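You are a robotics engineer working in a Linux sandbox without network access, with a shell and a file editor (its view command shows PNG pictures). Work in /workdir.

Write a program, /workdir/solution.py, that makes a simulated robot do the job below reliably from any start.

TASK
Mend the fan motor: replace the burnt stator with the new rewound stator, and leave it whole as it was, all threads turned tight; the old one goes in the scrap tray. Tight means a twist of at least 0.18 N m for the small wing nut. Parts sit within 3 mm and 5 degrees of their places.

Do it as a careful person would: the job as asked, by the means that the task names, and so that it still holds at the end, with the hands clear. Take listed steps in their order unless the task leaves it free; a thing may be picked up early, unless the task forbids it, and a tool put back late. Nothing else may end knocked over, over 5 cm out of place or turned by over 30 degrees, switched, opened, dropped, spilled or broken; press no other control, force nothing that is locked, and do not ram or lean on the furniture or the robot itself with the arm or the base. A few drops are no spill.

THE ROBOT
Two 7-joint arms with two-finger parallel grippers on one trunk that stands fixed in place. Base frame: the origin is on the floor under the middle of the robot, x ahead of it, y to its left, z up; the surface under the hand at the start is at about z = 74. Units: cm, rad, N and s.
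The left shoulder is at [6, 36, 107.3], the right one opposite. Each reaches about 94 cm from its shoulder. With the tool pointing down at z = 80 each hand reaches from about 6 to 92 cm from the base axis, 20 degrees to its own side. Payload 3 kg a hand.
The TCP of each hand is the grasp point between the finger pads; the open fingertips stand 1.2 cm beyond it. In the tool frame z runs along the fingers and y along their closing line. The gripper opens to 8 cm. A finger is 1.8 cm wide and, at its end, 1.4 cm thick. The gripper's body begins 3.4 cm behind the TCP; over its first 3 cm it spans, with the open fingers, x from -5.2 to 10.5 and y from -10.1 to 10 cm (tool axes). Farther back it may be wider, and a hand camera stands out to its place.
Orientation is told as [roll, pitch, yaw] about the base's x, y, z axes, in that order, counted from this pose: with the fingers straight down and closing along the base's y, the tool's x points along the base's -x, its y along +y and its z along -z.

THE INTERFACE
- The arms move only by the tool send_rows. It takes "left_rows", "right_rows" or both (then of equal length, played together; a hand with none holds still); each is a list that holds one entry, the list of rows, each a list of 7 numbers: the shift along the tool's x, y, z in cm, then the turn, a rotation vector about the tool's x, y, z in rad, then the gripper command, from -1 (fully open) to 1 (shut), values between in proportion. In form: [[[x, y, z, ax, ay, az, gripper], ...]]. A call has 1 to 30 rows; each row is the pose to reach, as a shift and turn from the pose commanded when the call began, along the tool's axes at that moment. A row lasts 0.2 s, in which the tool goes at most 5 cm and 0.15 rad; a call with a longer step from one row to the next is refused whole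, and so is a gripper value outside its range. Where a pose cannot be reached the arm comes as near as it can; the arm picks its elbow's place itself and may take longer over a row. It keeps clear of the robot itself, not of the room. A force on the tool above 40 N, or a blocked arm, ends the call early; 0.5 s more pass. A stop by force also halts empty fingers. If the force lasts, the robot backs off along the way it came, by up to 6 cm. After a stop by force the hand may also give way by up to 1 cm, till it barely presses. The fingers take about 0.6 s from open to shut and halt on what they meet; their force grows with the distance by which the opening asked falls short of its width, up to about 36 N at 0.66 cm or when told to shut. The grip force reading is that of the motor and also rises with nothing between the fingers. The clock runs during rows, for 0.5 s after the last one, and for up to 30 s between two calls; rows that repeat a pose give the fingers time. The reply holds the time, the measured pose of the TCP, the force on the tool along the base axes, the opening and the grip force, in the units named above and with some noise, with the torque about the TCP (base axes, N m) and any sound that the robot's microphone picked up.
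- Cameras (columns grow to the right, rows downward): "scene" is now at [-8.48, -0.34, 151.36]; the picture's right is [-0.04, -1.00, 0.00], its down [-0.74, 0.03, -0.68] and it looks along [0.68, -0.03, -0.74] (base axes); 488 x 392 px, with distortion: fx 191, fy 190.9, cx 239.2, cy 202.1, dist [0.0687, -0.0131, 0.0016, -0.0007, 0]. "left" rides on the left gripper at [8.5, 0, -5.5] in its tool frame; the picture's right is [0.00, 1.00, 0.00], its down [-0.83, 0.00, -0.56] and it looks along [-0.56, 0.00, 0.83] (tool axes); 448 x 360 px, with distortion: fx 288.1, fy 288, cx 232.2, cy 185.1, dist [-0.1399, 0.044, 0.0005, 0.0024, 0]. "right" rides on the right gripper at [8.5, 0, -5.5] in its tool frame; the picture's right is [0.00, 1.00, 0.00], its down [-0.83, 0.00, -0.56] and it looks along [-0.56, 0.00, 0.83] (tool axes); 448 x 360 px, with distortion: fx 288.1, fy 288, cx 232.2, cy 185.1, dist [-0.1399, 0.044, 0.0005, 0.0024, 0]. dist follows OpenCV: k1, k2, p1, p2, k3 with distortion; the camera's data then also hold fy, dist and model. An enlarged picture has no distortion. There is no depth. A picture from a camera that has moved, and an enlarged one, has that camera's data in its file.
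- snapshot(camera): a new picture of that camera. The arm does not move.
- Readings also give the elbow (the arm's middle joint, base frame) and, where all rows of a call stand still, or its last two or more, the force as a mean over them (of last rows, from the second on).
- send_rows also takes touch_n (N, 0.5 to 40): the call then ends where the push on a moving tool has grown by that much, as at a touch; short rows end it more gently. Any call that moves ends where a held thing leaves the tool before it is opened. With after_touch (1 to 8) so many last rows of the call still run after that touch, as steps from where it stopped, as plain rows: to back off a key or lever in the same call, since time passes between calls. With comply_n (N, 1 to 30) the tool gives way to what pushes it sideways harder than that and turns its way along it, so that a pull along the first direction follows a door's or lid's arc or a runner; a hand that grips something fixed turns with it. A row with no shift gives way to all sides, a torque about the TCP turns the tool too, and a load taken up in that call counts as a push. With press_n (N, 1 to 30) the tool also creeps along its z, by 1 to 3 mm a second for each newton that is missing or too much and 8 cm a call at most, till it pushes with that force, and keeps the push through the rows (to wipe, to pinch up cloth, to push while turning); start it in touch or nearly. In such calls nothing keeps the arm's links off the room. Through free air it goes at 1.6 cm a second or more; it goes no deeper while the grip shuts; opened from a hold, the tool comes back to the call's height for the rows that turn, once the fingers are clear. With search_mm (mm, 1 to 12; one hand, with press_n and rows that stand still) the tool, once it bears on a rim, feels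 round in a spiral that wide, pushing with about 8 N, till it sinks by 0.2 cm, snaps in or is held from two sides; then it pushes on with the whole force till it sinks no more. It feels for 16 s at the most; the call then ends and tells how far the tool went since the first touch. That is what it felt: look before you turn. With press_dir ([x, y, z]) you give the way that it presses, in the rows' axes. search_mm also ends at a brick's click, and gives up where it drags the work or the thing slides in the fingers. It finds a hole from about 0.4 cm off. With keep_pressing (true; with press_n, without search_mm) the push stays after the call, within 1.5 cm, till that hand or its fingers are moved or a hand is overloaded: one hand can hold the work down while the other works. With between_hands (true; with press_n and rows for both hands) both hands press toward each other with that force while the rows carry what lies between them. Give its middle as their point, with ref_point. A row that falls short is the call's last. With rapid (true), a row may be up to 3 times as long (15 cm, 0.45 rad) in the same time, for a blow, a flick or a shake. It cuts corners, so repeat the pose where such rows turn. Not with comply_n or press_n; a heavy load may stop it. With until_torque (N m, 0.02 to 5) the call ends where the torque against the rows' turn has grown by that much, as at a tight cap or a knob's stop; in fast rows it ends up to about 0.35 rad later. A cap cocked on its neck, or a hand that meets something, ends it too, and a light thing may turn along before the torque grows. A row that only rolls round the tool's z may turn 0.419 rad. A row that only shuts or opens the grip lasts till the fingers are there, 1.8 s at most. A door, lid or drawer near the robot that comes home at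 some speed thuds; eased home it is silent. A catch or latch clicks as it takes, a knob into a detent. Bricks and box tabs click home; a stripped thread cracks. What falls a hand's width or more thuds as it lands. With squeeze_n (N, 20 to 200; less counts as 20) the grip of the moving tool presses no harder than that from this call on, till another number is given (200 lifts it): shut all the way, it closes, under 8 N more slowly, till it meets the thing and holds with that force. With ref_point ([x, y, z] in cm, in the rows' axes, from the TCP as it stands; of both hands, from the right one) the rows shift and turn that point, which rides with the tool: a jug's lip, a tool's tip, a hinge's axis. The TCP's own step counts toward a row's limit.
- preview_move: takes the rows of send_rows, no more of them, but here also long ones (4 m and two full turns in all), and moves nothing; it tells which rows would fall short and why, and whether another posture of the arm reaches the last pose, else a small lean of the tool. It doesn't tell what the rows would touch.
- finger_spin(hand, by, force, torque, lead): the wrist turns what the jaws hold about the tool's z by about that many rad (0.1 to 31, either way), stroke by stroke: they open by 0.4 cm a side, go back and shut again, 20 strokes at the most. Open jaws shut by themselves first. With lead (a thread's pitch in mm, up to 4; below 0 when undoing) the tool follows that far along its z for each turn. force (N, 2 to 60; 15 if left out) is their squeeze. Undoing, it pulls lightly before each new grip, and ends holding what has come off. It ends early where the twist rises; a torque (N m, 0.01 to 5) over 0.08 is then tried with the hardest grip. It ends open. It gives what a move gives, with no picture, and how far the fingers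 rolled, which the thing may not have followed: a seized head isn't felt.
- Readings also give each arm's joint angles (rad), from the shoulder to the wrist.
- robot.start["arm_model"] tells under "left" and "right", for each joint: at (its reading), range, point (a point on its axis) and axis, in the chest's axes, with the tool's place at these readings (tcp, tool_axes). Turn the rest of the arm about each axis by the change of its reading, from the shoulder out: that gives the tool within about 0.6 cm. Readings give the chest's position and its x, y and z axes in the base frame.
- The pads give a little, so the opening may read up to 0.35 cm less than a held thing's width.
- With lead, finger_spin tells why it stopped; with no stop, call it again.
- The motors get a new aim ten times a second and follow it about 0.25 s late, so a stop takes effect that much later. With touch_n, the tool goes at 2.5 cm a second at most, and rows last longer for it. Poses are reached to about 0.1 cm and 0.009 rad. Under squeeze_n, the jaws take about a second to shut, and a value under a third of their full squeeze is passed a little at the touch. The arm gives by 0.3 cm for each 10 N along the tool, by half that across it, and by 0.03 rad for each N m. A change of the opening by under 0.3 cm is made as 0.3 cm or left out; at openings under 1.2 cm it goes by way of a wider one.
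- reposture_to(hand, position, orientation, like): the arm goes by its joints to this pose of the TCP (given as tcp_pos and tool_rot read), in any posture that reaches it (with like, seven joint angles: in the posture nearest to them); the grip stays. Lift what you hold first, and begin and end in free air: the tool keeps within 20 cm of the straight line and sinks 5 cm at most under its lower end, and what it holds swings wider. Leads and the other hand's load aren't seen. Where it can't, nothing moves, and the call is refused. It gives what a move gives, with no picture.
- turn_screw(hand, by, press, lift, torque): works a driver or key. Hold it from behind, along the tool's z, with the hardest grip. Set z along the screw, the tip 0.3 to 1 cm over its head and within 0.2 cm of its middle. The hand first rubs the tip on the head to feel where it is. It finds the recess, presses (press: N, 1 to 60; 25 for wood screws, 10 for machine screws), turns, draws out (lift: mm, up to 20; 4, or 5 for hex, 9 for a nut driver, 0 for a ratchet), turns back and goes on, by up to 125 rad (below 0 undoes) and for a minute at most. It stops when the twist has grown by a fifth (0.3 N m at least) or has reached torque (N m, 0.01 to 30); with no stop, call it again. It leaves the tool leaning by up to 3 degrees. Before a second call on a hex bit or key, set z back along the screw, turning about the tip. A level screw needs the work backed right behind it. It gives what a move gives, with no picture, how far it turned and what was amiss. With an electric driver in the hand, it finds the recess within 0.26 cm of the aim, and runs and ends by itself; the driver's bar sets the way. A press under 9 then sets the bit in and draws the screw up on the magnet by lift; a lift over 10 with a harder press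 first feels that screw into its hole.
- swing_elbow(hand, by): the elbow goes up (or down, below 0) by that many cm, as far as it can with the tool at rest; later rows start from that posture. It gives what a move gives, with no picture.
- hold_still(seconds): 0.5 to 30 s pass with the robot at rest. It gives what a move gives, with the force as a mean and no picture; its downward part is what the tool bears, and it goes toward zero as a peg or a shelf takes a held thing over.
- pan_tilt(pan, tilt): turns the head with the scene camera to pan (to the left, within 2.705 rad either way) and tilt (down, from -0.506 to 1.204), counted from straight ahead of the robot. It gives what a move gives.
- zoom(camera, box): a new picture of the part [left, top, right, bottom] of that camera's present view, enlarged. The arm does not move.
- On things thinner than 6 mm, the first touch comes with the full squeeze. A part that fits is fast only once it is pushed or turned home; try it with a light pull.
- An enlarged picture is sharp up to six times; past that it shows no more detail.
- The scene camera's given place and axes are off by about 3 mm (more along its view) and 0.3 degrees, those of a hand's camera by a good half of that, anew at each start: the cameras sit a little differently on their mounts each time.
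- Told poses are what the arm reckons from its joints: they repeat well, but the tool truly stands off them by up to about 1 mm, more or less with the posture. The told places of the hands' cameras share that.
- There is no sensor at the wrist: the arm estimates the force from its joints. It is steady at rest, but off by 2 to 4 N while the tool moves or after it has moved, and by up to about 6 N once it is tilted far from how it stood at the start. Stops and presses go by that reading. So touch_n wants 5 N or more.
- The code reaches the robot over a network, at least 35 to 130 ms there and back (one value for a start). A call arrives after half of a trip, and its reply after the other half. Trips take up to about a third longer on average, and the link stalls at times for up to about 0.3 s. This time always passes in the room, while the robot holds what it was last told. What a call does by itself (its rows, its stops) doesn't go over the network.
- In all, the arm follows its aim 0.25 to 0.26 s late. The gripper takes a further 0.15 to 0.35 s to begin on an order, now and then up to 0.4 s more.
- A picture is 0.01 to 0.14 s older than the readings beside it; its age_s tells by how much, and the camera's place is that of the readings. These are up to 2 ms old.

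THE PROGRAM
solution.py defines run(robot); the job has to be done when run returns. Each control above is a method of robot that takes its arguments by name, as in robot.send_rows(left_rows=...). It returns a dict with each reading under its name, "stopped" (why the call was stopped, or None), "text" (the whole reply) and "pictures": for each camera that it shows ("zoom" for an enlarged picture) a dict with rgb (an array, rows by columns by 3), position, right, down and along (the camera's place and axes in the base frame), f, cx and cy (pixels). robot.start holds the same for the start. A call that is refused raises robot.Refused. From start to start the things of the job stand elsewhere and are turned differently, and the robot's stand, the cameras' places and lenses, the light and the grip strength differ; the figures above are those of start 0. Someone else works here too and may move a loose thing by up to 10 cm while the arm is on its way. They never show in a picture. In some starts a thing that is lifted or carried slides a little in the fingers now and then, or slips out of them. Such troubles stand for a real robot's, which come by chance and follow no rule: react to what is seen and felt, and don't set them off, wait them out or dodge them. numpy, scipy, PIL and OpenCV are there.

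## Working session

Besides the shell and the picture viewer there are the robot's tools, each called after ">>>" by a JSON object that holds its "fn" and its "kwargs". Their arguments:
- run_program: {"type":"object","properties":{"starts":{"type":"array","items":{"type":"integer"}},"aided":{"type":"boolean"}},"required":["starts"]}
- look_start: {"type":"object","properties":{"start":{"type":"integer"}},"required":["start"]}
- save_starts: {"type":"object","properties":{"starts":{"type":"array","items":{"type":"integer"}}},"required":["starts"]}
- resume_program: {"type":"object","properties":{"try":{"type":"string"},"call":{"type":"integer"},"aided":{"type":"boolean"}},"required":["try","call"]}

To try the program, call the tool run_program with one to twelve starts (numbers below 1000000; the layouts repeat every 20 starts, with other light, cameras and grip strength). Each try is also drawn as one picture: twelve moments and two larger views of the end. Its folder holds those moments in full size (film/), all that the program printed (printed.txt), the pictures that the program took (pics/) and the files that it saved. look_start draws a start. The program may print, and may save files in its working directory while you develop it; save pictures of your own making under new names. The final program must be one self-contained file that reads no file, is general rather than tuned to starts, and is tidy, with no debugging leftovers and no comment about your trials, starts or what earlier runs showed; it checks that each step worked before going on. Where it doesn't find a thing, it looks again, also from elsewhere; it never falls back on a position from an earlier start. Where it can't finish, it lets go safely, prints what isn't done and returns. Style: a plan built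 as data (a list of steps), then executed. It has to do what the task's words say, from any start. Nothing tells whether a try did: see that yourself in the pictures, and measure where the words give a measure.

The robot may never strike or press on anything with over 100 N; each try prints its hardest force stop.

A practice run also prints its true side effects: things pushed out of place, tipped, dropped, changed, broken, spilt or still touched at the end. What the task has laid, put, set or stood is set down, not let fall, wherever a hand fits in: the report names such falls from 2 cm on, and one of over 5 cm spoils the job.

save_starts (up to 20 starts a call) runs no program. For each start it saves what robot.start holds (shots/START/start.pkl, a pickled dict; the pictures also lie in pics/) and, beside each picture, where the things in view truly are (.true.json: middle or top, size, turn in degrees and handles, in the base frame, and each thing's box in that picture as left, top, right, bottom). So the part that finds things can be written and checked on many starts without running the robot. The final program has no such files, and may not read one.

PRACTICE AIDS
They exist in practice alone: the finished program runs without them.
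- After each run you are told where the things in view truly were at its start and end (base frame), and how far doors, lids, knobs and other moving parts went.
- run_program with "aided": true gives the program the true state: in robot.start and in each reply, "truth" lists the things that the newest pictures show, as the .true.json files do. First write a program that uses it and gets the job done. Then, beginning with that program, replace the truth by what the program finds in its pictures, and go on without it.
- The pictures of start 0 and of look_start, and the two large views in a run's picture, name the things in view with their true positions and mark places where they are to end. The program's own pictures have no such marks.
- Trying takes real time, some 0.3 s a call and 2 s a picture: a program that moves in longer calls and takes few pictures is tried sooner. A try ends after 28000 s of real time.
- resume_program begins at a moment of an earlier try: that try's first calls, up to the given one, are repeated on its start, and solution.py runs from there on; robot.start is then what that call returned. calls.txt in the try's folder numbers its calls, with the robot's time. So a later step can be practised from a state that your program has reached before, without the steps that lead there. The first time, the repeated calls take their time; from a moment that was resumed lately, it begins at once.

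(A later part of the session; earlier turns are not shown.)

```bash
cd /workdir; cat src/a_core.py src/b_shapes.py
```

```text
"""Mend the fan motor: strip it, swap the burnt stator for the rewound one, and build it up again.

Lengths are in cm and angles in rad. Poses are in the robot's base frame unless said otherwise.
"""
from collections import deque
from contextlib import suppress
from dataclasses import dataclass
from itertools import product

import cv2
import numpy as np
from scipy.spatial.transform import Rotation

DEG = np.pi / 180
FINGERS_DOWN = np.diag([-1.0, 1.0, -1.0])


class Trouble(Exception):
    """A step did not work out and may be tried again."""


class Knock(Trouble):
    """A hand met something that was not known to be there."""

    def __init__(self, text, point):
        super().__init__(text)
        self.point = point


# ---------------------------------------------------------------- geometry

def vec(*values):
    return np.array(values, float)


def up(height):
    return vec(0, 0, height)


def level(point):
    return point * vec(1, 1, 0)


def toward(angle):
    return vec(np.cos(angle), np.sin(angle), 0 * angle)


def wrap(angle, middle=0.0, period=2 * np.pi):
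    """The angle, shifted by whole periods to lie nearest to middle."""
    return (angle - middle + period / 2) % period + middle - period / 2


def spin(rotvec):
    return Rotation.from_rotvec(rotvec).as_matrix()


def rotvec(matrix):
    return Rotation.from_matrix(matrix).as_rotvec()


def norm(vector):
    return np.linalg.norm(vector, axis=-1)


def first(option):
    return option[0]


class Pose:
    def __init__(self, p=(0, 0, 0), R=np.eye(3)):
        self.p, self.R = vec(*p), R

    def __matmul__(self, other):
        if isinstance(other, Pose):
            return Pose(self @ other.p, self.R @ other.R)
        return other @ self.R.T + self.p

    def inv(self):
        return Pose(-self.R.T @ self.p, self.R.T)

    def moved(self, shift):
        return Pose(self.p + shift, self.R)

    def turned(self, angle, pivot=None):
        """Turned about the vertical through the pivot."""
        pivot = self.p if pivot is None else pivot
        return Pose(pivot + spin(up(angle)) @ (self.p - pivot), spin(up(angle)) @ self.R)

    def blend(self, other, share):
        return Pose(self.p + share * (other.p - self.p), spin(share * rotvec(other.R @ self.R.T)) @ self.R)

    def gap(self, other):
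        return norm(other.p - self.p), norm(rotvec(other.R @ self.R.T))

    @property
    def yaw(self):
        return np.arctan2(-self.R[0, 1], self.R[1, 1])

    @property
    def tilt(self):
        return np.arccos(np.clip(self.R[2, 2], -1, 1))


def upright(p, yaw=0.0):
    return Pose(p, spin(up(yaw)))


def hand_pose(p, yaw=0.0, lean=0.0):
    """A tool pose with a level closing line. A lean above 0 brings the camera over the fingertips."""
    return Pose(p, spin(up(yaw)) @ FINGERS_DOWN @ spin((0, lean, 0)))


def box_points(low, high, spacing=0.5):
    """Points on the faces of a box."""
    axes = [np.linspace(a, b, int(abs(b - a) / spacing) + 2) for a, b in zip(low, high)]
    points = np.stack(np.meshgrid(*axes), -1).reshape(-1, 3)
    return points[(np.isclose(points, low) | np.isclose(points, high)).any(1)]


# ---------------------------------------------------------------- the arms

HAND_BODY = np.vstack([
    box_points((-1.9, -10.1, -5.0), (1.9, 10.1, -3.4)),
    box_points((-2.4, -10.3, -7.5), (2.4, 10.3, -5.0)),
    box_points((-3.2, -10.4, -12.0), (3.2, 10.4, -7.5), 1.0),
    box_points((-5.2, -1.8, -8.2), (-2.0, 1.8, -4.5)),
    box_points((7.2, -1.8, -8.2), (10.5, 1.8, -4.8)),
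    box_points((2.0, -1.0, -9.5), (7.2, 1.0, -6.5)),
    box_points((-4.4, -4.4, -24.0), (4.4, 4.4, -10.7), 1.0)])
HOME_JOINTS = [0.0, -0.6, -0.1, 2.7, -0.1, 1.0, -0.1]
GIVE = 0.045
TIP = 1.2


def hand_points(opening):
    """The hand's surface in the tool frame."""
    finger = np.vstack([box_points((-0.9, 0, -0.6), (0.9, 1.4, TIP), 0.46), box_points((-1.0, 0.3, -3.4), (1.0, 2.4, -1.2))])
    finger += (0, opening / 2, 0)
    return np.vstack([HAND_BODY, finger, finger * (1, -1, 1)])


def tip_depth(pose):
    """How far the lowest corner of a fingertip lies under the TCP."""
    return 0.9 * abs(pose.R[2, 0]) + TIP * abs(pose.R[2, 2])


class Link:
    """The robot, with its newest readings."""

    def __init__(self, robot):
        self.robot, self.readings = robot, robot.start

    def call(self, name, **arguments):
        try:
            reply = getattr(self.robot, name)(**arguments)
        except self.robot.Refused as refusal:
            raise Trouble(f'{name} was refused: {refusal}')
        if 'left_tcp_pos' in reply:
            self.readings = reply
        return reply


class Arm:
    def __init__(self, link, side):
        self.link, self.side = link, side
        self.sign = 1 if side == 'left' else -1
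        self.shoulder = vec(6, 36 * self.sign, 107.3)
        self.home = hand_pose((40, 40 * self.sign, 104))
        self.middle_yaw = -50 * DEG * self.sign
        self.opening = 8.0
        self.load, self.hold, self.load_width = None, None, 0.0

    def read(self, name):
        return self.link.readings[f'{self.side}_{name}']

    @property
    def pose(self):
        return Pose(self.read('tcp_pos'), Rotation.from_euler('xyz', self.read('tool_rot')).as_matrix() @ FINGERS_DOWN)

    @property
    def width(self):
        return self.read('grip_width')

    @property
    def force(self):
        return vec(*self.read('wrist_force'))

    @property
    def twist(self):
        return self.read('ft_torque')[2]

    @property
    def joints(self):
        return vec(*self.read('joint angles'))

    def yaw_of(self, pose):
        """The pose's yaw, counted the way round that the wrist can go."""
        return wrap(pose.yaw, self.middle_yaw)

    def route(self, start, goal, spacing=1.0, turn=5 * DEG):
        """Poses on the straight line from start to goal. The wrist keeps to its range, and is upright amid a long turn."""
        yaw, swing = self.yaw_of(start), self.yaw_of(goal) - self.yaw_of(start)
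        old, new = (rotvec(pose.turned(-pose.yaw).R @ FINGERS_DOWN) for pose in (start, goal))
        haste = max(abs(swing) / (120 * DEG), 1)
        bent = abs(swing) + norm(new - old) + (haste - 1) * (norm(old) + norm(new))
        shares = np.linspace(0, 1, int(max(norm(goal.p - start.p) / spacing, bent / turn)) + 2)
        leans = [spin(old * max(1 - haste * s, 0) + new * max(1 - haste * (1 - s), 0)) for s in shares]
        return [Pose(start.p + s * (goal.p - start.p), lean @ FINGERS_DOWN).turned(yaw + s * swing) for s, lean in zip(shares, leans)]

    def rows(self, poses):
        here, rows, turn = self.pose.inv(), [], np.zeros(3)
        for step in (here @ pose for pose in poses):
            short = rotvec(step.R)
            long = short * (1 - 2 * np.pi / max(norm(short), 1e-9))
            turn = short if norm(short - turn) <= norm(long - turn) else long
            rows.append([float(x) for x in (*step.p, *turn, 1 - self.opening / 4)])
        return {f'{self.side}_rows': [rows]}

    def reaches(self, goals):
        """Whether the arm can go through these poses, one after the other."""
        poses = [self.pose]
        for goal in goals:
            poses += self.route(poses[-1], goal, 40, 70 * DEG)[1:]
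        return 'every row is in reach' in self.link.call('preview_move', **self.rows(poses[1:31]))['text']

    def send(self, poses, **options):
        """One call of send_rows. Tells whether it ended at the touch or twist that was asked for."""
        stop = self.link.call('send_rows', **self.rows(poses), **options)['stopped']
        if self.load and abs(self.width - self.load_width) > 0.45:
            self.load_width = self.width
            raise Trouble(f'the {self.load.name} slipped in the fingers')
        if stop and not ('as was asked' in stop or 'search_mm' in options):
            raise Knock(f'the {self.side} arm stopped: {stop[:100]}', self.pose.p)
        return bool(stop)

    def follow(self, poses, step=4.0, turn=0.13, slack=1.2, **options):
        """Goes through the poses, in rows no longer than step. Tells whether a touch ended it."""
        rows, last = [], self.pose
        for pose in poses:
            far, bent = last.gap(pose)
            count = int(max(far / step, bent / turn)) + 1
            rows += [last.blend(pose, (k + 1) / count) for k in range(count)]
            last = pose
        while rows:
            count = next((k for k, row in enumerate(rows) if k == 30 or self.pose.gap(row)[1] > 2.5), len(rows))
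            batch, rows = rows[:count], rows[count:]
            if self.send(batch, **options):
                return True
            far, bent = self.pose.gap(batch[-1])
            if far > slack or bent > slack * 3.5 * DEG:
                raise Trouble(f'the {self.side} arm fell short by {far:.1f} cm and {bent / DEG:.0f} degrees')
        return False

    def go(self, pose, step=4.0, **options):
        return self.follow([pose], step, **options)

    def shift(self, by, step=2.0, **options):
        return self.go(self.pose.moved(by), step, **options)

    def settle(self, pose, within=0.04):
        """Works off what friction in the joints has left of a move."""
        for _ in range(4):
            far, bent = self.pose.gap(pose)
            if far < within and bent < 0.3 * DEG:
                return
            if self.go(pose, 1.0, touch_n=10):
                raise Trouble(f'the {self.side} hand met something')

    def ease(self):
        """Gives way till the hand no longer pushes or pulls."""
        if abs(self.force[2]) > 5:
            self.shift(up(self.force[2] * GIVE), 0.4, slack=2.5)

    def unwind(self):
        """At home, brings the elbow back up if the joints have wandered into another posture."""
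        if abs(self.joints - HOME_JOINTS).max() > 0.8 and not self.load:
            with suppress(Trouble):
                self.link.call('reposture_to', hand=self.side, position=self.read('tcp_pos'), orientation=[0, 0, 0], like=HOME_JOINTS)

    def take(self, thing):
        self.load, self.hold, self.load_width = thing, thing.pose.inv() @ self.pose, self.width

    def set_fingers(self, opening):
        self.opening = opening
        self.send([self.pose])

    def press(self, newtons, rows=6, **options):
        """Pushes straight down with that force."""
        down = [float(x) for x in self.pose.R.T @ up(-1)]
        self.send([self.pose] * rows, press_n=newtons, press_dir=down, **options)


# ---------------------------------------------------------------- the things

STUD_ANGLES = (0.0, 120 * DEG, 240 * DEG)
STUD_RADIUS = 8.0
STUD_TOP = 9.8
SHAFT_TOP = 11.7
CAN = 3.05
NUT_SEAT, NUT_FREE, PITCH, THREAD = 8.5, 9.1, 0.1, 6.0
LEAN = 45 * DEG
FALLEN = (90, 117)    # the tilts, in degrees, of a stator on its rim and on its side


class Spread:
    """How far a thing may be from where it is expected: sideways, in height, in tilt and in yaw."""

    def __init__(self, aside, height, tilt, yaw):
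        self.aside, self.height, self.tilt, self.yaw = aside, height, tilt * DEG, yaw * DEG


ROUGH, RESTING, FLAT = Spread(2.5, 2.0, 4, 15), Spread(1.0, 0.3, 3, 12), Spread(3.0, 0.1, 0.3, 90)
HELD, SLID, SWUNG, SLIDING = Spread(0.6, 0.7, 8, 8), Spread(1.0, 2.4, 8, 8), Spread(1.2, 1.2, 35, 25), Spread(0.4, 2.0, 3, 0)
SHIFTED, CREPT, TURNED = Spread(2.0, 0.2, 1, 0), Spread(2.0, 0.2, 1, 15), Spread(2.5, 0.2, 1, 55)
SPUN, SHAFT = Spread(1.1, 0.7, 1, 90), Spread(0.8, 0.4, 0.5, 0)


@dataclass
class Shape:
    """The room a kind of thing takes, how it is held, and where it goes in the motor."""
    columns: list             # upright cylinders: x, y, radius, top
    grip: tuple = None        # the TCP's place on it
    grip_width: float = 0.0
    opening: float = 0.0      # of the fingers as they come down
    grip_yaws: tuple = None   # None where any will do
    lean: float = 0.0         # of the hand
    seat: float = 0.0         # its height in the motor
    entry: float = 0.0        # the height at which it comes free
    rests: tuple = (0,)       # tilts in degrees at which it may lie
    waist: tuple = None       # where it is taken when the usual grip will not do

    @property
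    def radius(self):
        return max(np.hypot(x, y) + radius for x, y, radius, _ in self.columns)


def studs(radius, top):
    return [(*(STUD_RADIUS * toward(angle))[:2], radius, top) for angle in STUD_ANGLES]


SHAPES = {
    'housing': Shape([(0, 0, 9.0, 5.2), (0, 0, 6.9, 6.6), (0, 9.6, 1.6, 1.2), (0, -9.6, 1.6, 1.2), *studs(0.3, STUD_TOP)]),
    'stator': Shape([(0, 0, 5.2, 3.5), (0, 0, 0.75, SHAFT_TOP)], (0, 0, 10.2), 1.5, 4.0, seat=3.0, entry=6.8,
                    rests=(0, 18, 44, *FALLEN), waist=(0, 0, 9.0)),
    'bearing': Shape([(0, 0, 1.75, 1.1)], (0, 0, 1.58), 3.4, 5.2, lean=LEAN, seat=7.2, entry=14.7,
                     rests=(0, 90), waist=(0, 0, 0.55)),
    'ring': Shape([(0, 0, 1.5, 0.7)], (0, 0, 1.58), 2.9, 4.8, lean=LEAN, seat=8.3, entry=14.7,
                  rests=(0, 90), waist=(0, 0, 0.35)),
    'cover': Shape([(0, 0, 7.2, 3.2), (0, 0, 2.3, 5.0), *studs(1.0, 3.3)], (0, 0, 4.95), 4.55, 6.5, lean=LEAN, seat=5.2, entry=11.2,
                   rests=(0, 22, 44)),
    'capacitor': Shape([(0, 0, 1.2, 1.6), (CAN, 0, 1.45, 5.2)], (CAN, 0, 3.4), 2.7, 4.6, (0.0,), seat=10.2, entry=14.7,
                       rests=(0, 90, -90, 180), waist=(CAN, 0, 3.8)),
    'nut': Shape([(0, 0, 1.7, 1.8)], (0, 0, 2.0), 3.3, 4.6, (90 * DEG, -90 * DEG), seat=NUT_SEAT, entry=STUD_TOP,
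                 rests=(0, 92, 118, 180), waist=(0, 0, 1.2)),
    'tray': Shape([(0, 0, 8, 0.4), *[(x, y, 2.0, 3.0) for x in np.arange(-6, 7, 2) for y in np.arange(-6.5, 7, 1.85) if max(abs(x), abs(y)) > 5.9]]),
    'leaflet': Shape([(x + 1.5, y, 1.5, min(2 * x + 1.5, 26.5)) for x in np.arange(0, 18, 1.5) for y in range(-20, 21, 2)]),
    'block': Shape([(0, 0, 7.8, 2.6)]),
    'lump': Shape([(0, 0, 3.5, 2.6)]),
}


class Thing:
    def __init__(self, name, kind, pose, mounted=False):
        self.name, self.kind, self.shape = name, kind, SHAPES[kind]
        self.pose, self.spread, self.mounted = pose, ROUGH, mounted

    def underside(self):
        """Points all over the thing's footprint, in its own frame."""
        turn = np.array([toward(a) for a in np.arange(0, 2 * np.pi, 0.15)])
        return np.vstack([(x, y, 0) + r * turn for x, y, radius, _ in self.shape.columns for r in np.arange(radius, 0, -0.6)])


class Terrain:
    """The heights of everything on the bench, each thing grown sideways by its margin."""
    CELL, LOW, CELLS = 0.2, vec(-10, -100), (650, 1000)

    def __init__(self, margins, table):
        self.height = np.full(self.CELLS, table, np.float32)
        columns = [(thing.pose @ vec(x, y, top) + up(radius * np.sin(thing.pose.tilt) * (thing.pose.tilt > 40 * DEG)), radius + margin)
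                   for thing, margin in margins.items() for x, y, radius, top in thing.shape.columns]
        for top, radius in sorted(columns, key=lambda column: column[0][2]):
            row, column = np.round((top[:2] - self.LOW) / self.CELL).astype(int)
            cv2.circle(self.height, (int(column), int(row)), round(radius / self.CELL), float(max(top[2], table)), -1)

    def under(self, points):
        cells = np.clip(np.round((points[..., :2] - self.LOW) / self.CELL).astype(int), 0, np.array(self.CELLS) - 1)
        return self.height[cells[..., 0], cells[..., 1]]

    def overlap(self, points):
        """How far the points would have to rise to be above it all."""
        return float((self.under(points) - points[..., 2]).max())

    def clearance(self, pose, hand):
        """How far the hand is above it all. The ends of its fingers may touch what a thing lies on."""
        return -self.overlap(pose @ hand + np.maximum(hand[:, 2:] - 0.3, 0) * up(1))
```

```bash
cd /workdir; cat src/c_vision.py
```

```text
# ---------------------------------------------------------------- outlines

def circle(radius, height, side=0, at=(0, 0), count=48):
    """Samples of an edge: point, direction, and the brighter side (1 the left or inner, -1 the other, 0 either)."""
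    turns = np.arange(count) * 2 * np.pi / count
    return np.array([(*(vec(*at, height) + radius * toward(a)), *toward(a + np.pi / 2), side) for a in turns])


def lines(corners, spacing, side=0):
    samples = []
    for a, b in zip(np.array(corners, float), np.array(corners[1:], float)):
        count = max(round(norm(b - a) / spacing), 1)
        samples += [(*(a + (b - a) * (k + 0.5) / count), *((b - a) / norm(b - a)), side) for k in range(count)]
    return np.array(samples)


def turned(edges, angle):
    turn = spin(up(angle)).T
    return np.hstack([edges[:, :3] @ turn, edges[:, 3:6] @ turn, edges[:, 6:]])


class Outline:
    """What a thing shows: fixed edges, the flanks of rods, and solids that hide what lies behind them.

    Rods and solids are upright cylinders (x, y, radius, bottom, top). Detail is in pixels per cm.
    The outline repeats after a turn by the period; a fit counts from the least score on.
    A long thing has two ends, which are outlines of their own, and shows other, ragged edges when it has fallen over.
    """

    def __init__(self, detail, least, edges, solids=(), rods=(), period=0.0, ends=(), fallen=()):
        self.detail, self.least, self.rods, self.period, self.ends = detail, least, rods, period, ends
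        self.edges, self.fallen = np.vstack(edges), fallen
        self.solids = np.array([*solids, *rods], float).reshape(-1, 5)
        self.middle = self.edges[:, :3].mean(0)
        self.extent = norm(self.edges[:, :3] - self.middle).max()
        self.small = self.extent < 4.5
        rims = [circle(radius, z, at=(x, y), count=16) for x, y, radius, low, high in self.solids for z in (*np.arange(low, high, 1.0), high)]
        self.points = np.vstack([np.zeros((1, 7)), self.edges, *rims])[:, :3]
        x, y, radius, bottom, top = self.solids.T
        self.bulk = np.average([x, y, (bottom + top) / 2], 1, radius ** 2 * (top - bottom)) if len(x) else self.middle

    def edges_at(self, pose):
        return np.vstack(self.fallen) if self.fallen and pose.tilt > 75 * DEG else self.edges

    def allowance(self, pose):
        """What is added to the score for ragged edges."""
        return np.interp(abs(pose.tilt / DEG - vec(*FALLEN)).min(), (2, 9), (0.1, 0)) if self.fallen else 0.0

    def seen_from(self, eye, pose):
        """The edges in the thing's own frame, with the flanks that its rods turn to the eye."""
        edges, eye = [self.edges_at(pose)], pose.inv() @ eye
        for x, y, radius, bottom, top in self.rods:
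            sight = level(eye - vec(x, y, 0))
            for way in (-1, 1) if norm(sight) > 1.5 * radius else ():
                foot = vec(x, y, 0) + radius * toward(np.arctan2(sight[1], sight[0]) + way * np.arccos(radius / norm(sight)))
                edges.append(lines([foot + up(bottom), foot + up(top)], (top - bottom) / 14))
        return np.vstack(edges)


def hidden(points, eye, solids):
    """Which of the points lie behind one of the solids."""
    ray, start = (eye - points)[:, None], points[:, None, :2] - solids[:, :2]
    rise = np.where(abs(ray[..., 2]) < 1e-6, 1e-6, ray[..., 2])
    ends = np.clip([(solids[:, k] + skin - points[:, 2:]) / rise for k, skin in ((3, 0.03), (4, -0.03))], 0, 1)
    low, high = ends.min(0), ends.max(0)
    nearest = np.clip(-(start * ray[..., :2]).sum(-1) / ((ray[..., :2] ** 2).sum(-1) + 1e-9), low, high)
    return ((high > low) & (norm(start + nearest[..., None] * ray[..., :2]) < solids[:, 2] - 0.025)).any(1)


def screened(points, eye, screens, margin=0.0):
    """Which of the points lie behind one of the screens (a pose and its solids), grown by the margin."""
    behind = np.zeros(len(points), bool)
    for pose, solids in screens:
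        behind[~behind] = hidden(pose.inv() @ points[~behind], pose.inv() @ eye, solids + vec(0, 0, 1, -1, 1) * margin)
    return behind


def finger_solids(width):
    parts = [(-0.3, 0.72, 0.72, -1, 1.1), (0.3, 0.72, 0.72, -1, 1.1), (0, 1.3, 1.1, -2.2, -0.6), (0, 2.0, 1.3, -5, -2)]
    return np.array([(x, way * (y + width / 2), *rest) for x, y, *rest in parts for way in (-1, 1)])


WING = [(0.7, 0.19), (1.01, 0.29), (1.66, 0.94), (1.675, 1.46), (1.525, 1.71), (1.05, 1.725), (0.54, 0.86)]
LUG = [(7.05, 1.16), (8.4, 0.9), (8.9, 0.39)]
PAD = [(0.9, 4.91, 0.7), (0.9, 4.91, -0.55), (0.9, 4.79, -0.55), (0.9, 3.88, -1.49)]
STUDS = [(*(STUD_RADIUS * toward(angle))[:2], 0.29, 5.4, STUD_TOP - 0.15) for angle in STUD_ANGLES]
RIM = [(7.99 * x - 0.9 * dx, 8.46 * y - 0.9 * dy, 2.6) for x, y, dx, dy in
       ((1, -1, 0, -1), (1, 1, 0, 1), (1, 1, 1, 0), (-1, 1, -1, 0), (-1, 1, 0, 1), (-1, -1, 0, -1), (-1, -1, -1, 0), (1, -1, 1, 0))]
SHAFT_END = [circle(0.481, 11.68, -1, count=32), circle(0.747, 11.55, count=32)]
HOLES = [circle(0.35, 2.85, -1, 1.927 * toward(angle * DEG)[:2], 14) for angle in range(30, 360, 60)]
STATOR_RIM = [circle(5.2, 1.5), circle(5.2, 2.85), circle(0.747, 11.55, count=16)]
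EAR = np.vstack([lines([(x, y, 3.2) for x, y in LUG + [(x, -y) for x, y in LUG[::-1]]], 0.25), circle(0.375, 3.2, 0, (STUD_RADIUS, 0), 12)])

OUTLINES = {
    'housing': Outline(7, 0.45, [circle(8.98, 5.2, count=64), circle(5.36, 5.8, -1, count=64),
                                 *[circle(0.19, 9.74, 0, stud[:2], 8) for stud in STUDS]],
                       [(0, 0, 8.9, 1, 5.15)], STUDS, 120 * DEG),
    'stator': Outline(8, 0.55, SHAFT_END + HOLES, [(0, 0, 5.1, 1.5, 2.8), (0, 0, 0.9, 2.8, 4.2)], [(0, 0, 0.746, 4.3, 11.53)], 60 * DEG,
                      (Outline(8, 0, SHAFT_END), Outline(8, 0, HOLES, period=60 * DEG)), STATOR_RIM),
    'shaft': Outline(20, 0.4, [circle(0.481, 11.68, -1), circle(0.747, 11.55)]),
    'bearing': Outline(18, 0.42, [circle(1.507, 0.79, -1), circle(1.066, 0.83, 1), circle(0.818, 0.67, count=24), circle(1.752, 0.92)],
                       [(0, 0, 1.7, 0, 0.65)]),
    'ring': Outline(18, 0.5, [circle(1.494, 0.68, count=64), circle(0.777, 0.7)], [(0, 0, 1.48, 0, 0.65)]),
    'cover': Outline(8, 0.42, [circle(4.605, 3.04, 1, count=64), circle(5.19, 3.035, -1, count=64), circle(7.1, 2.53),
                               circle(0.835, 4.93, -1, count=24), *[turned(EAR, angle) for angle in STUD_ANGLES]],
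                     [(0, 0, 7.0, 0, 2.4), (0, 0, 2.25, 2.4, 4.85), *[(*stud[:2], 0.85, 2.7, 3.1) for stud in STUDS]], period=120 * DEG),
    'capacitor': Outline(14, 0.46, [*[circle(1.21, z, count=32) for z in (0.04, 1.59)], *[circle(0.79, z, count=20) for z in (0.04, 1.59)],
                                    circle(1.355, 1.48, 1, (CAN, 0)), circle(1.31, 5.14, 0, (CAN, 0)), circle(1.36, 0.03, 0, (CAN, 0), 32)],
                         [(1.45, 0, 0.55, 0.1, 1.45)], [(0, 0, 1.21, 0.05, 1.58), (CAN, 0, 1.352, 0.05, 5.1)], 360 * DEG),
    'nut': Outline(22, 0.38, [circle(0.648, 0.755, count=32), circle(0.685, 0.015, count=24), *[circle(0.341, z, count=20) for z in (0.015, 0.755)],
                              *[lines([(way * x, y, z) for x, z in WING], 0.12) for way in (-1, 1) for y in (-0.143, 0.143)]],
                   [(0, 0, 0.66, 0.05, 0.72), *[(way * x, 0, 0.14, np.interp(x, (0.7, 1, 1.6), (0.25, 0.35, 1.0)), min(1.7 * x - 0.2, 1.67))
                                                for way in (-1, 1) for x in np.arange(0.7, 1.6, 0.11)]], period=180 * DEG),
    'stud': Outline(30, 0.38, [circle(0.199, 1.29, count=24), circle(0.397, 0, -1, count=24)], rods=[(0, 0, 0.299, 0.05, 1.15)]),
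    'tray': Outline(4, 0.65, [lines(RIM + RIM[:1], 0.5)], period=180 * DEG),
    'leaflet': Outline(2, 0.6, [lines([(0, -21, 0), (0, 21, 0), (13.5, 21, 26.5), (13.5, -21, 26.5), (0, -21, 0)], 0.8, -1)], period=360 * DEG),
    'fingers': Outline(20, 0.6, [lines([(x, way * y, z) for x, y, z in PAD], 0.06, way) for way in (-1, 1)]),
}


# ---------------------------------------------------------------- pictures

NEAREST = 3.0


def camera_pose(picture):
    return Pose(picture['position'], np.array([picture['right'], picture['down'], picture['along']]).T)


class View:
    """A picture without distortion, with its camera and with the solids that may stand in the way."""

    def __init__(self, picture, screens=()):
        self.pose = camera_pose(picture)
        self.f, self.centre = picture['f'], vec(picture['cx'], picture['cy'])
        self.rgb = cv2.GaussianBlur(picture['rgb'].astype(np.float32), (0, 0), 0.8)
        self.size, self.screens = vec(*self.rgb.shape[1::-1]), screens

    def project(self, points):
        local = self.pose.inv() @ points
        return self.centre + self.f * local[..., :2] / np.maximum(local[..., 2:], 0.1)

    def ground(self, pixels, height):
        """The points at that height which these pixels show."""
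        rays = np.insert((pixels - self.centre) / self.f, 2, 1.0, axis=-1) @ self.pose.R.T
        return self.pose.p + rays * (height - self.pose.p[2]) / np.minimum(rays[..., 2:], -0.01)

    def shows(self, point):
        return (abs(self.project(point) - self.size / 2) < self.size / 2).all()

    def scale(self, point):
        return self.f / max((self.pose.inv() @ point)[2], NEAREST)

    def edges(self, outline, pose):
        """The outline's visible samples: their points, pixels, normals in the picture, and brighter sides."""
        edges = outline.seen_from(self.pose.p, pose)
        points = pose @ edges[:, :3]
        pixels = self.project(points)
        along = self.project(points + 0.01 * edges[:, 3:6] @ pose.R.T) - pixels
        seen = (pixels > 3).all(1) & (pixels < self.size - 4).all(1)
        seen[seen] = ~screened(points[seen], self.pose.p, [(pose, outline.solids), *self.screens])
        normals = along[:, ::-1] * (1, -1) / (norm(along)[:, None] + 1e-9)
        return points[seen], pixels[seen], normals[seen], edges[seen, 6]

    def share_seen(self, outline, pose):
        """How much of the side that the thing turns to the camera is in the picture and not behind something."""
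        points = outline.seen_from(self.pose.p, pose)[:, :3]
        return len(self.edges(outline, pose)[0]) / max((~hidden(points, pose.inv() @ self.pose.p, outline.solids)).sum(), 1)

    def edge_offsets(self, pixels, normals, sides, reach):
        """How far along each normal the likeliest edge lies, and how clear it is."""
        steps = np.arange(-2 * np.ceil(reach) - 2, 2 * np.ceil(reach) + 3) / 2
        profile = 0
        for aside in (-1.5, 0, 1.5):
            track = (pixels + aside * normals[:, ::-1] * (-1, 1))[:, None] + steps[:, None] * normals[:, None]
            profile = profile + cv2.remap(self.rgb, track.astype(np.float32), None, cv2.INTER_LINEAR, borderMode=cv2.BORDER_REPLICATE)
        slope = (profile[:, 2:] - profile[:, :-2]) / (profile.mean((1, 2), keepdims=True) + 45)
        slope = np.sqrt((slope ** 2).mean(2)) * (slope.mean(2) * sides[:, None] >= 0)
        before, middle, after, steps = slope[:, :-2], slope[:, 1:-1], slope[:, 2:], steps[2:-2]
        clear = (middle >= np.maximum(before, after)) * middle / (middle + 0.03)
        peak = np.arange(len(pixels)), np.argmax(clear * np.exp(-0.5 * (steps / reach) ** 2), 1)
        rest = (after - before)[peak] / np.maximum((2 * middle - before - after)[peak], 1e-6)
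        return steps[peak[1]] + np.clip(rest, -1, 1) / 4, clear[peak]


class Matcher:
    """Rates poses of an outline by how well its edges run along those of a scaled-down view."""

    def __init__(self, view, outline, point, reach, coarse=1.0):
        self.view, self.outline = view, outline
        self.zoom = min(outline.detail / coarse / view.scale(point), 1.0)
        self.step = 2.5 / (self.zoom * view.scale(point) * outline.extent)
        self.reach = int(reach * view.scale(point) * self.zoom) + 2
        small = np.log(cv2.resize(view.rgb, None, fx=self.zoom, fy=self.zoom, interpolation=cv2.INTER_AREA) + 12)
        dx, dy = (cv2.Sobel(small, -1, *order) / 8 for order in ((1, 0), (0, 1)))
        power = (dx ** 2 + dy ** 2).mean(2) + 0.02 ** 2
        field = [dx.mean(2) / np.sqrt(power), dy.mean(2) / np.sqrt(power), (dx ** 2 - dy ** 2).mean(2) / power, 2 * (dx * dy).mean(2) / power]
        self.field = np.pad(np.stack(field, -1), [(self.reach + 1,) * 2] * 2 + [(0, 0)])

    def samples(self, pose):
        """The outline's visible samples: their points, normals in the picture, cells of the field, and weights on it."""
        points, pixels, normals, sides = self.view.edges(self.outline, pose)
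        (x, y), half = normals.T, 1 - abs(sides) / 2
        weights = np.stack([sides * x / 2, sides * y / 2, half * (x * x - y * y), half * 2 * x * y], 1).astype(np.float32)
        return points, normals, np.round((pixels + 0.5) * self.zoom - 0.5).astype(int).T + self.reach + 1, weights

    def weakest(self, pose):
        """The score of the edges that run the way which fits worst. A chance line in the picture earns little of it."""
        _, normals, (u, v), weights = self.samples(pose)
        shares = (normals @ toward(np.pi / 12 * np.arange(12))[:2]) ** 2
        return ((weights * self.field[v, u]).sum(1) @ shares / (shares.sum(0) + 7.5)).min()

    def slide(self, pose, reach=None):
        """The best score within reach (in pixels) of the pose, and the pose shifted level to where it is found."""
        reach = self.reach if reach is None else min(reach, self.reach)
        points, _, (u, v), weights = self.samples(pose)
        if len(points) < 20:
            return 0.0, pose
        windows = np.lib.stride_tricks.sliding_window_view(self.field, (2 * reach + 1,) * 2, (0, 1))
        scores = np.tensordot(weights, windows[v - reach, u - reach], 2) / (len(points) + 15)
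        shift = vec(*np.unravel_index(scores.argmax(), scores.shape)[::-1]) - reach
        middle = points.mean(0)
        return float(scores.max()), pose.moved(self.view.ground(self.view.project(middle) + shift / self.zoom, middle[2]) - middle)


COARSE = 1.6


def nudged(pose, change, pivot):
    turn = spin(change[3:])
    return Pose(pivot + change[:3] + turn @ (pose.p - pivot), turn @ pose.R)


def steps_over(limit, step):
    return np.arange(-(limit // step), limit // step + 1) * step


def variants(matcher, pose, height=0.0, tilt=0.0, yaw=0.0):
    """Poses that show in the same part of the view, and differ from this one by up to that much."""
    outline, eye, step = matcher.outline, matcher.view.pose.p, matcher.step
    pivot, slender = pose @ outline.middle, max(np.ptp(outline.edges[:, 2]) / outline.extent, 1)
    tilts = steps_over(tilt, 2 * step / slender)
    return [nudged(pose, vec(*(eye - pivot) * share, *(vec(x, y, 0) + turn * pose.R[:, 2])), pivot)
            for share in steps_over(height / abs(eye - pivot)[2], 0.8 * step)
            for turn in steps_over(min(yaw, outline.period / 2), step) for x in tilts for y in tilts]


def leaders(fits, outline, count):
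    """The best of the scored poses, without those that lie close to a better one."""
    poses = []
    for _, pose in sorted(fits, key=first, reverse=True):
        if len(poses) < count and all(norm(pose @ outline.points - other @ outline.points).mean() > 4 / outline.detail for other in poses):
            poses.append(pose)
    return poses


def rough_fit(matcher, pose, spread, step):
    """Betters a pose that was found with coarser steps, in tilt, in yaw and in height."""
    for limits in ((0, spread.tilt, 0), (0, 0, min(spread.yaw, step + spread.tilt / 2)), (spread.height / 2, 0, 0)):
        _, pose = max((matcher.slide(variant, 6) for variant in variants(matcher, pose, *limits)), key=first)
    return pose


def fine_fit(view, outline, pose, guess, spread):
    """Draws the outline onto the nearest edges of the view, held to the guess as far as the spread says."""
    doubt = vec(spread.aside, spread.aside, spread.height, spread.tilt, spread.tilt, max(spread.yaw, 0.01)) / 2
    for share in (2.5, 1.8, 1.2, 0.8, 0.6, 0.6):
        pivot = pose @ outline.middle
        points, pixels, normals, sides = view.edges(outline, pose)
        if len(points) < 20:
            break
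        reach = max(share * view.scale(pivot) / outline.detail, 1.5)
        offsets, clear = view.edge_offsets(pixels, normals, sides, reach)
        pull = np.insert(normals, 2, -(normals * (pixels - view.centre)).sum(1) / view.f, axis=1) @ view.pose.R.T
        pull *= view.f / (view.pose.inv() @ points)[:, 2:]
        slopes = np.hstack([pull, np.cross(points - pivot, pull)])
        weight = clear * 25 / len(points) / max(0.012 * view.scale(pivot), 0.4) ** 2
        away, change = vec(*(pivot - guess @ outline.middle), *rotvec(pose.R @ guess.R.T)), np.zeros(6)
        for _ in range(5):
            trust = weight / (1 + ((offsets - slopes @ change) * 3 / reach) ** 2)
            change = np.linalg.solve(slopes.T * trust @ slopes + np.diag(doubt ** -2), slopes.T * trust @ offsets - away / doubt ** 2)
        pose = nudged(pose, change, pivot)
    return pose


def swung(view, pose, fixed, loose):
    """The pose, swung about one end of the thing till the other end lies where it is best seen."""
    pivot, old = pose @ fixed.middle, pose.R @ (loose.middle - fixed.middle)
    matcher = Matcher(view, loose, pivot + old, 0.6 * norm(old))
    _, found = max((matcher.slide(variant) for variant in variants(matcher, pose, 1.5, 0, np.pi)), key=first)
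    sight = view.pose.p + np.linspace(0.5, 1.5, 400)[:, None] * (found @ loose.middle - view.pose.p) - pivot
    new = sight[np.argmin(abs(norm(sight) - norm(old)) + 0.05 * norm(sight - old))]
    return Pose(pivot, Rotation.align_vectors([new], [old])[0].as_matrix() @ found.R) @ Pose(-fixed.middle)


def locate(view, outline, guess, spread):
    """The pose near the guess that fits the view best, and its score between 0 and 1."""
    if (view.pose.inv() @ guess @ outline.middle)[2] < NEAREST:
        return 0.0, guess
    coarse, fine = (Matcher(view, outline, guess @ outline.middle, spread.aside, k) for k in (COARSE, 1))
    fits = [coarse.slide(pose) for pose in variants(coarse, guess, spread.height, 0, spread.yaw)]
    poses = [rough_fit(fine, pose, spread, coarse.step) for pose in leaders(fits, outline, 4)]
    best = max((fine.slide(fine_fit(view, outline, pose, guess, spread), 0) for pose in [guess, *poses]), key=first)
    for ends in (outline.ends, outline.ends[::-1], outline.ends):
        if ends and best[0] < outline.least + 0.17:
            pose = swung(view, best[1], *ends)
            best = max(best, fine.slide(fine_fit(view, outline, pose, pose, Spread(2.5, 2.5, 10, 10)), 0), key=first)
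    return best[0] + outline.allowance(best[1]), best[1]


def scan(view, outline, point, reach, tilts):
    """The best fit of a thing that rests on the point's level, at one of the tilts and in any yaw."""
    matcher, fine, starts, fits = Matcher(view, outline, point, reach, COARSE), Matcher(view, outline, point, 0), [], []
    for tilt in tilts:
        turns = [spin(up(yaw)) @ spin((tilt * DEG, 0, 0)) for yaw in np.arange(0, 2 * np.pi if tilt else outline.period + 1e-3, matcher.step)]
        height = point[2] - (outline.points @ turns[0][2]).min() + turns[0][2] @ outline.bulk
        middle = view.ground(view.project(point), height)
        starts += leaders([matcher.slide(Pose(middle - turn @ outline.bulk, turn)) for turn in turns], outline, 3)
    for start in starts:
        yaw = 60 if not outline.small and 0.1 < start.tilt < 1 else 6
        near = Spread(0.1 * outline.extent, min(0.1 * outline.extent, 0.5), 14 if outline.extent < 9 else 1, yaw)
        score, pose = locate(view, outline, start, near)
        if outline.small:
            score = (score + fine.weakest(pose)) / 2
        unlikely = 0.06 * (pose.tilt > 150 * DEG)
        fits.append((score * min(view.share_seen(outline, pose) / 0.8, 1) - unlikely, pose))
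    return max(fits, key=first)


def levelled(kind, pose, limit=6 * DEG):
    """Takes out a tilt that is too small to be told from such a thing's outline."""
    if kind in ('stator', 'cover') or pose.tilt > limit:
        return pose
    middle = OUTLINES[kind].middle
    return upright(pose @ middle, pose.yaw) @ Pose(-middle)


GRID = 0.4
AREA = np.stack(np.meshgrid(np.arange(10, 110, GRID), np.arange(-75, 75, GRID), [0], indexing='ij'), -1)[:, :, 0]


def bare_mat(view, cells):
    """Which cells of a level grid are in the picture, and which of them show the mat's green."""
    pixels = view.project(cells)
    shown = ((pixels > 1) & (pixels < view.size - 2)).all(-1)
    blur = norm(cells[0, 1] - cells[0, 0]) / 3 * view.scale(view.ground(view.size / 2, cells[0, 0, 2]))
    colours = np.log(cv2.remap(cv2.GaussianBlur(view.rgb, (0, 0), blur), pixels.astype(np.float32), None, cv2.INTER_LINEAR) + 12)
    green = colours[..., 1] - colours[..., 0]
    return shown, shown & (green > 0.55 * np.percentile(green[shown | ~shown.any()], 85))


def at_cells(grid, points):
    """The values of a grid over AREA at these points."""
    cells = np.clip(np.round((points - AREA[0, 0])[..., :2] / GRID).astype(int), 0, np.array(grid.shape) - 1)
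    return grid[cells[..., 0], cells[..., 1]]


def stands_out(view, outline, pose, table, room):
    """From 0 to 1, how well the mat shows round the thing, where nothing known hides it, and not through it."""
    middle = view.ground(view.project(pose @ outline.bulk), table)
    steps = np.linspace(-2, 2, 60) * outline.extent * view.scale(pose.p) / view.scale(middle)
    cells = middle + np.stack(np.meshgrid(steps, steps, [0]), -1)[:, :, 0]
    shown, mat = bare_mat(view, cells)
    shown &= at_cells(room, cells) > 0.5
    shown[shown] = ~screened(cells[shown], view.pose.p, view.screens, 0.5)
    mat = mat[shown]
    within, near, far = (screened(cells[shown], view.pose.p, [(pose, outline.solids)], by) for by in (0, 0.25, 0.8))
    return min(2.5 * np.r_[~mat[within], [1] * 5].mean(), np.r_[mat[far & ~near], [1] * 20].mean())


def depth_within(mask):
    return cv2.distanceTransform(np.pad(mask, 1).astype(np.uint8), cv2.DIST_L2, 5)[1:-1, 1:-1] * GRID


def bench_of(mat):
    """For each cell, how far it lies within the outline of the mat."""
    wide = cv2.morphologyEx(mat.astype(np.uint8), cv2.MORPH_OPEN, np.ones((15, 15)))
    contours = cv2.findContours(wide, cv2.RETR_EXTERNAL, cv2.CHAIN_APPROX_SIMPLE)[0]
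    if not contours:
        raise Trouble('the bench is not seen')
    return depth_within(cv2.fillConvexPoly(0 * wide, cv2.convexHull(max(contours, key=cv2.contourArea)), 1))


def blobs(mask, thickness, spacing):
    """Points that cover the parts of the mask which are that thick, the thickest first."""
    depth, points = depth_within(mask), []
    while depth.max() >= thickness / 2:
        points.append(AREA[np.unravel_index(depth.argmax(), depth.shape)])
        depth[norm(AREA - points[-1]) < spacing + depth.max() / 2] = 0
    return points


class Camera:
    def __init__(self, link, name, arm=None):
        self.link, self.name, self.arm = link, name, arm
        self.lens = link.robot.start['pictures'][name]
        pose = camera_pose(self.lens)
        self.mount = self.carrier.inv() @ pose
        self.offset = pose.R.T @ (pose.p - self.carrier.p)

    @property
    def carrier(self):
        return self.arm.pose if self.arm else Pose()

    def look(self, points, others=()):
        """An enlarged picture that just holds the points."""
        lens = self.lens
        size, focal = vec(*lens['rgb'].shape[1::-1]), vec(lens['f'], lens.get('fy', lens['f']))
        local = (self.carrier @ self.mount).inv() @ points
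        rays = np.clip(local[:, :2] / np.maximum(local[:, 2:], 0.5), -0.65 * size / focal, 0.65 * size / focal)
        bent = cv2.projectPoints(np.insert(rays, 2, 1, axis=1), np.zeros(3), np.zeros(3), np.eye(3), vec(*lens.get('dist', [0] * 5)))[0]
        pixels = np.clip(bent[:, 0] * focal + (lens['cx'], lens['cy']), 0, size)
        half = size / 2 * np.clip((np.ptp(pixels, axis=0) / size).max(), 1 / 6, 1)
        middle = np.clip((pixels.min(0) + pixels.max(0)) / 2, half, size - half)
        box = [float(x) for x in (*(middle - half), *(middle + half))]
        screens = [(thing.pose, OUTLINES[thing.kind].solids) for thing in others if thing.kind in OUTLINES]
        if self.arm:
            screens.append((self.arm.pose, finger_solids(self.arm.width)))
        view = View(self.link.call('zoom', camera=self.name, box=box)['pictures']['zoom'], screens)
        view.pose.p = self.carrier.p + view.pose.R @ self.offset
        return view

    def frame(self, outline, pose, spread, others):
        corners = box_points((-1, -1, -1), (1, 1, 1), 9) * (vec(spread.aside, spread.aside, spread.height) * 0.7 + 0.2)
        return self.look(np.vstack([pose @ outline.edges_at(pose)[::3, :3] + corner for corner in corners]), others)

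    def calibrate(self):
        """Learns where the camera truly sits, from the look of its own open fingers."""
        outline, spread = OUTLINES['fingers'], Spread(0.7, 0.7, 0.01, 0)
        view = self.frame(outline, self.arm.pose, spread, ())
        view.screens = ()
        score, pose = locate(view, outline, self.arm.pose, spread)
        if score < outline.least:
            raise Trouble(f'the {self.name} camera does not see its fingers')
        self.offset = view.pose.R.T @ (view.pose.p - pose.p)

    def fit(self, kind, guess, spread, others):
        """The score and the pose of such a thing near the guess."""
        outline = OUTLINES[kind]
        view = self.frame(outline, guess, spread, others)
        if kind == 'stator':
            spread = Spread(spread.aside, spread.height, spread.tilt / DEG, 30)
        score, pose = locate(view, outline, guess, spread)
        if kind == 'stator':
            pose = pose @ upright(up(0), -(guess.inv() @ pose).yaw)
        return score, levelled(kind, pose)

    def measure(self, kind, guess, spread, others):
        """The pose of such a thing near the guess, or None."""
        score, pose = self.fit(kind, guess, spread, others)
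        return pose if score > OUTLINES[kind].least else None

    def spot(self, kind, point, reach, rests, table, room, others):
        """The score and the pose of such a thing that rests near the point, at one of these tilts."""
        outline = OUTLINES[kind]
        span = outline.extent + reach
        view = self.look(point + box_points((-span, -span, 0), (span, span, outline.points[:, 2].max()), 99), others)
        score, pose = scan(view, outline, point, reach, rests)
        if outline.small:
            score -= np.interp(stands_out(view, outline, pose, table, room), (0.55, 0.8), (0.15, 0))
        return score, levelled(kind, pose)
```

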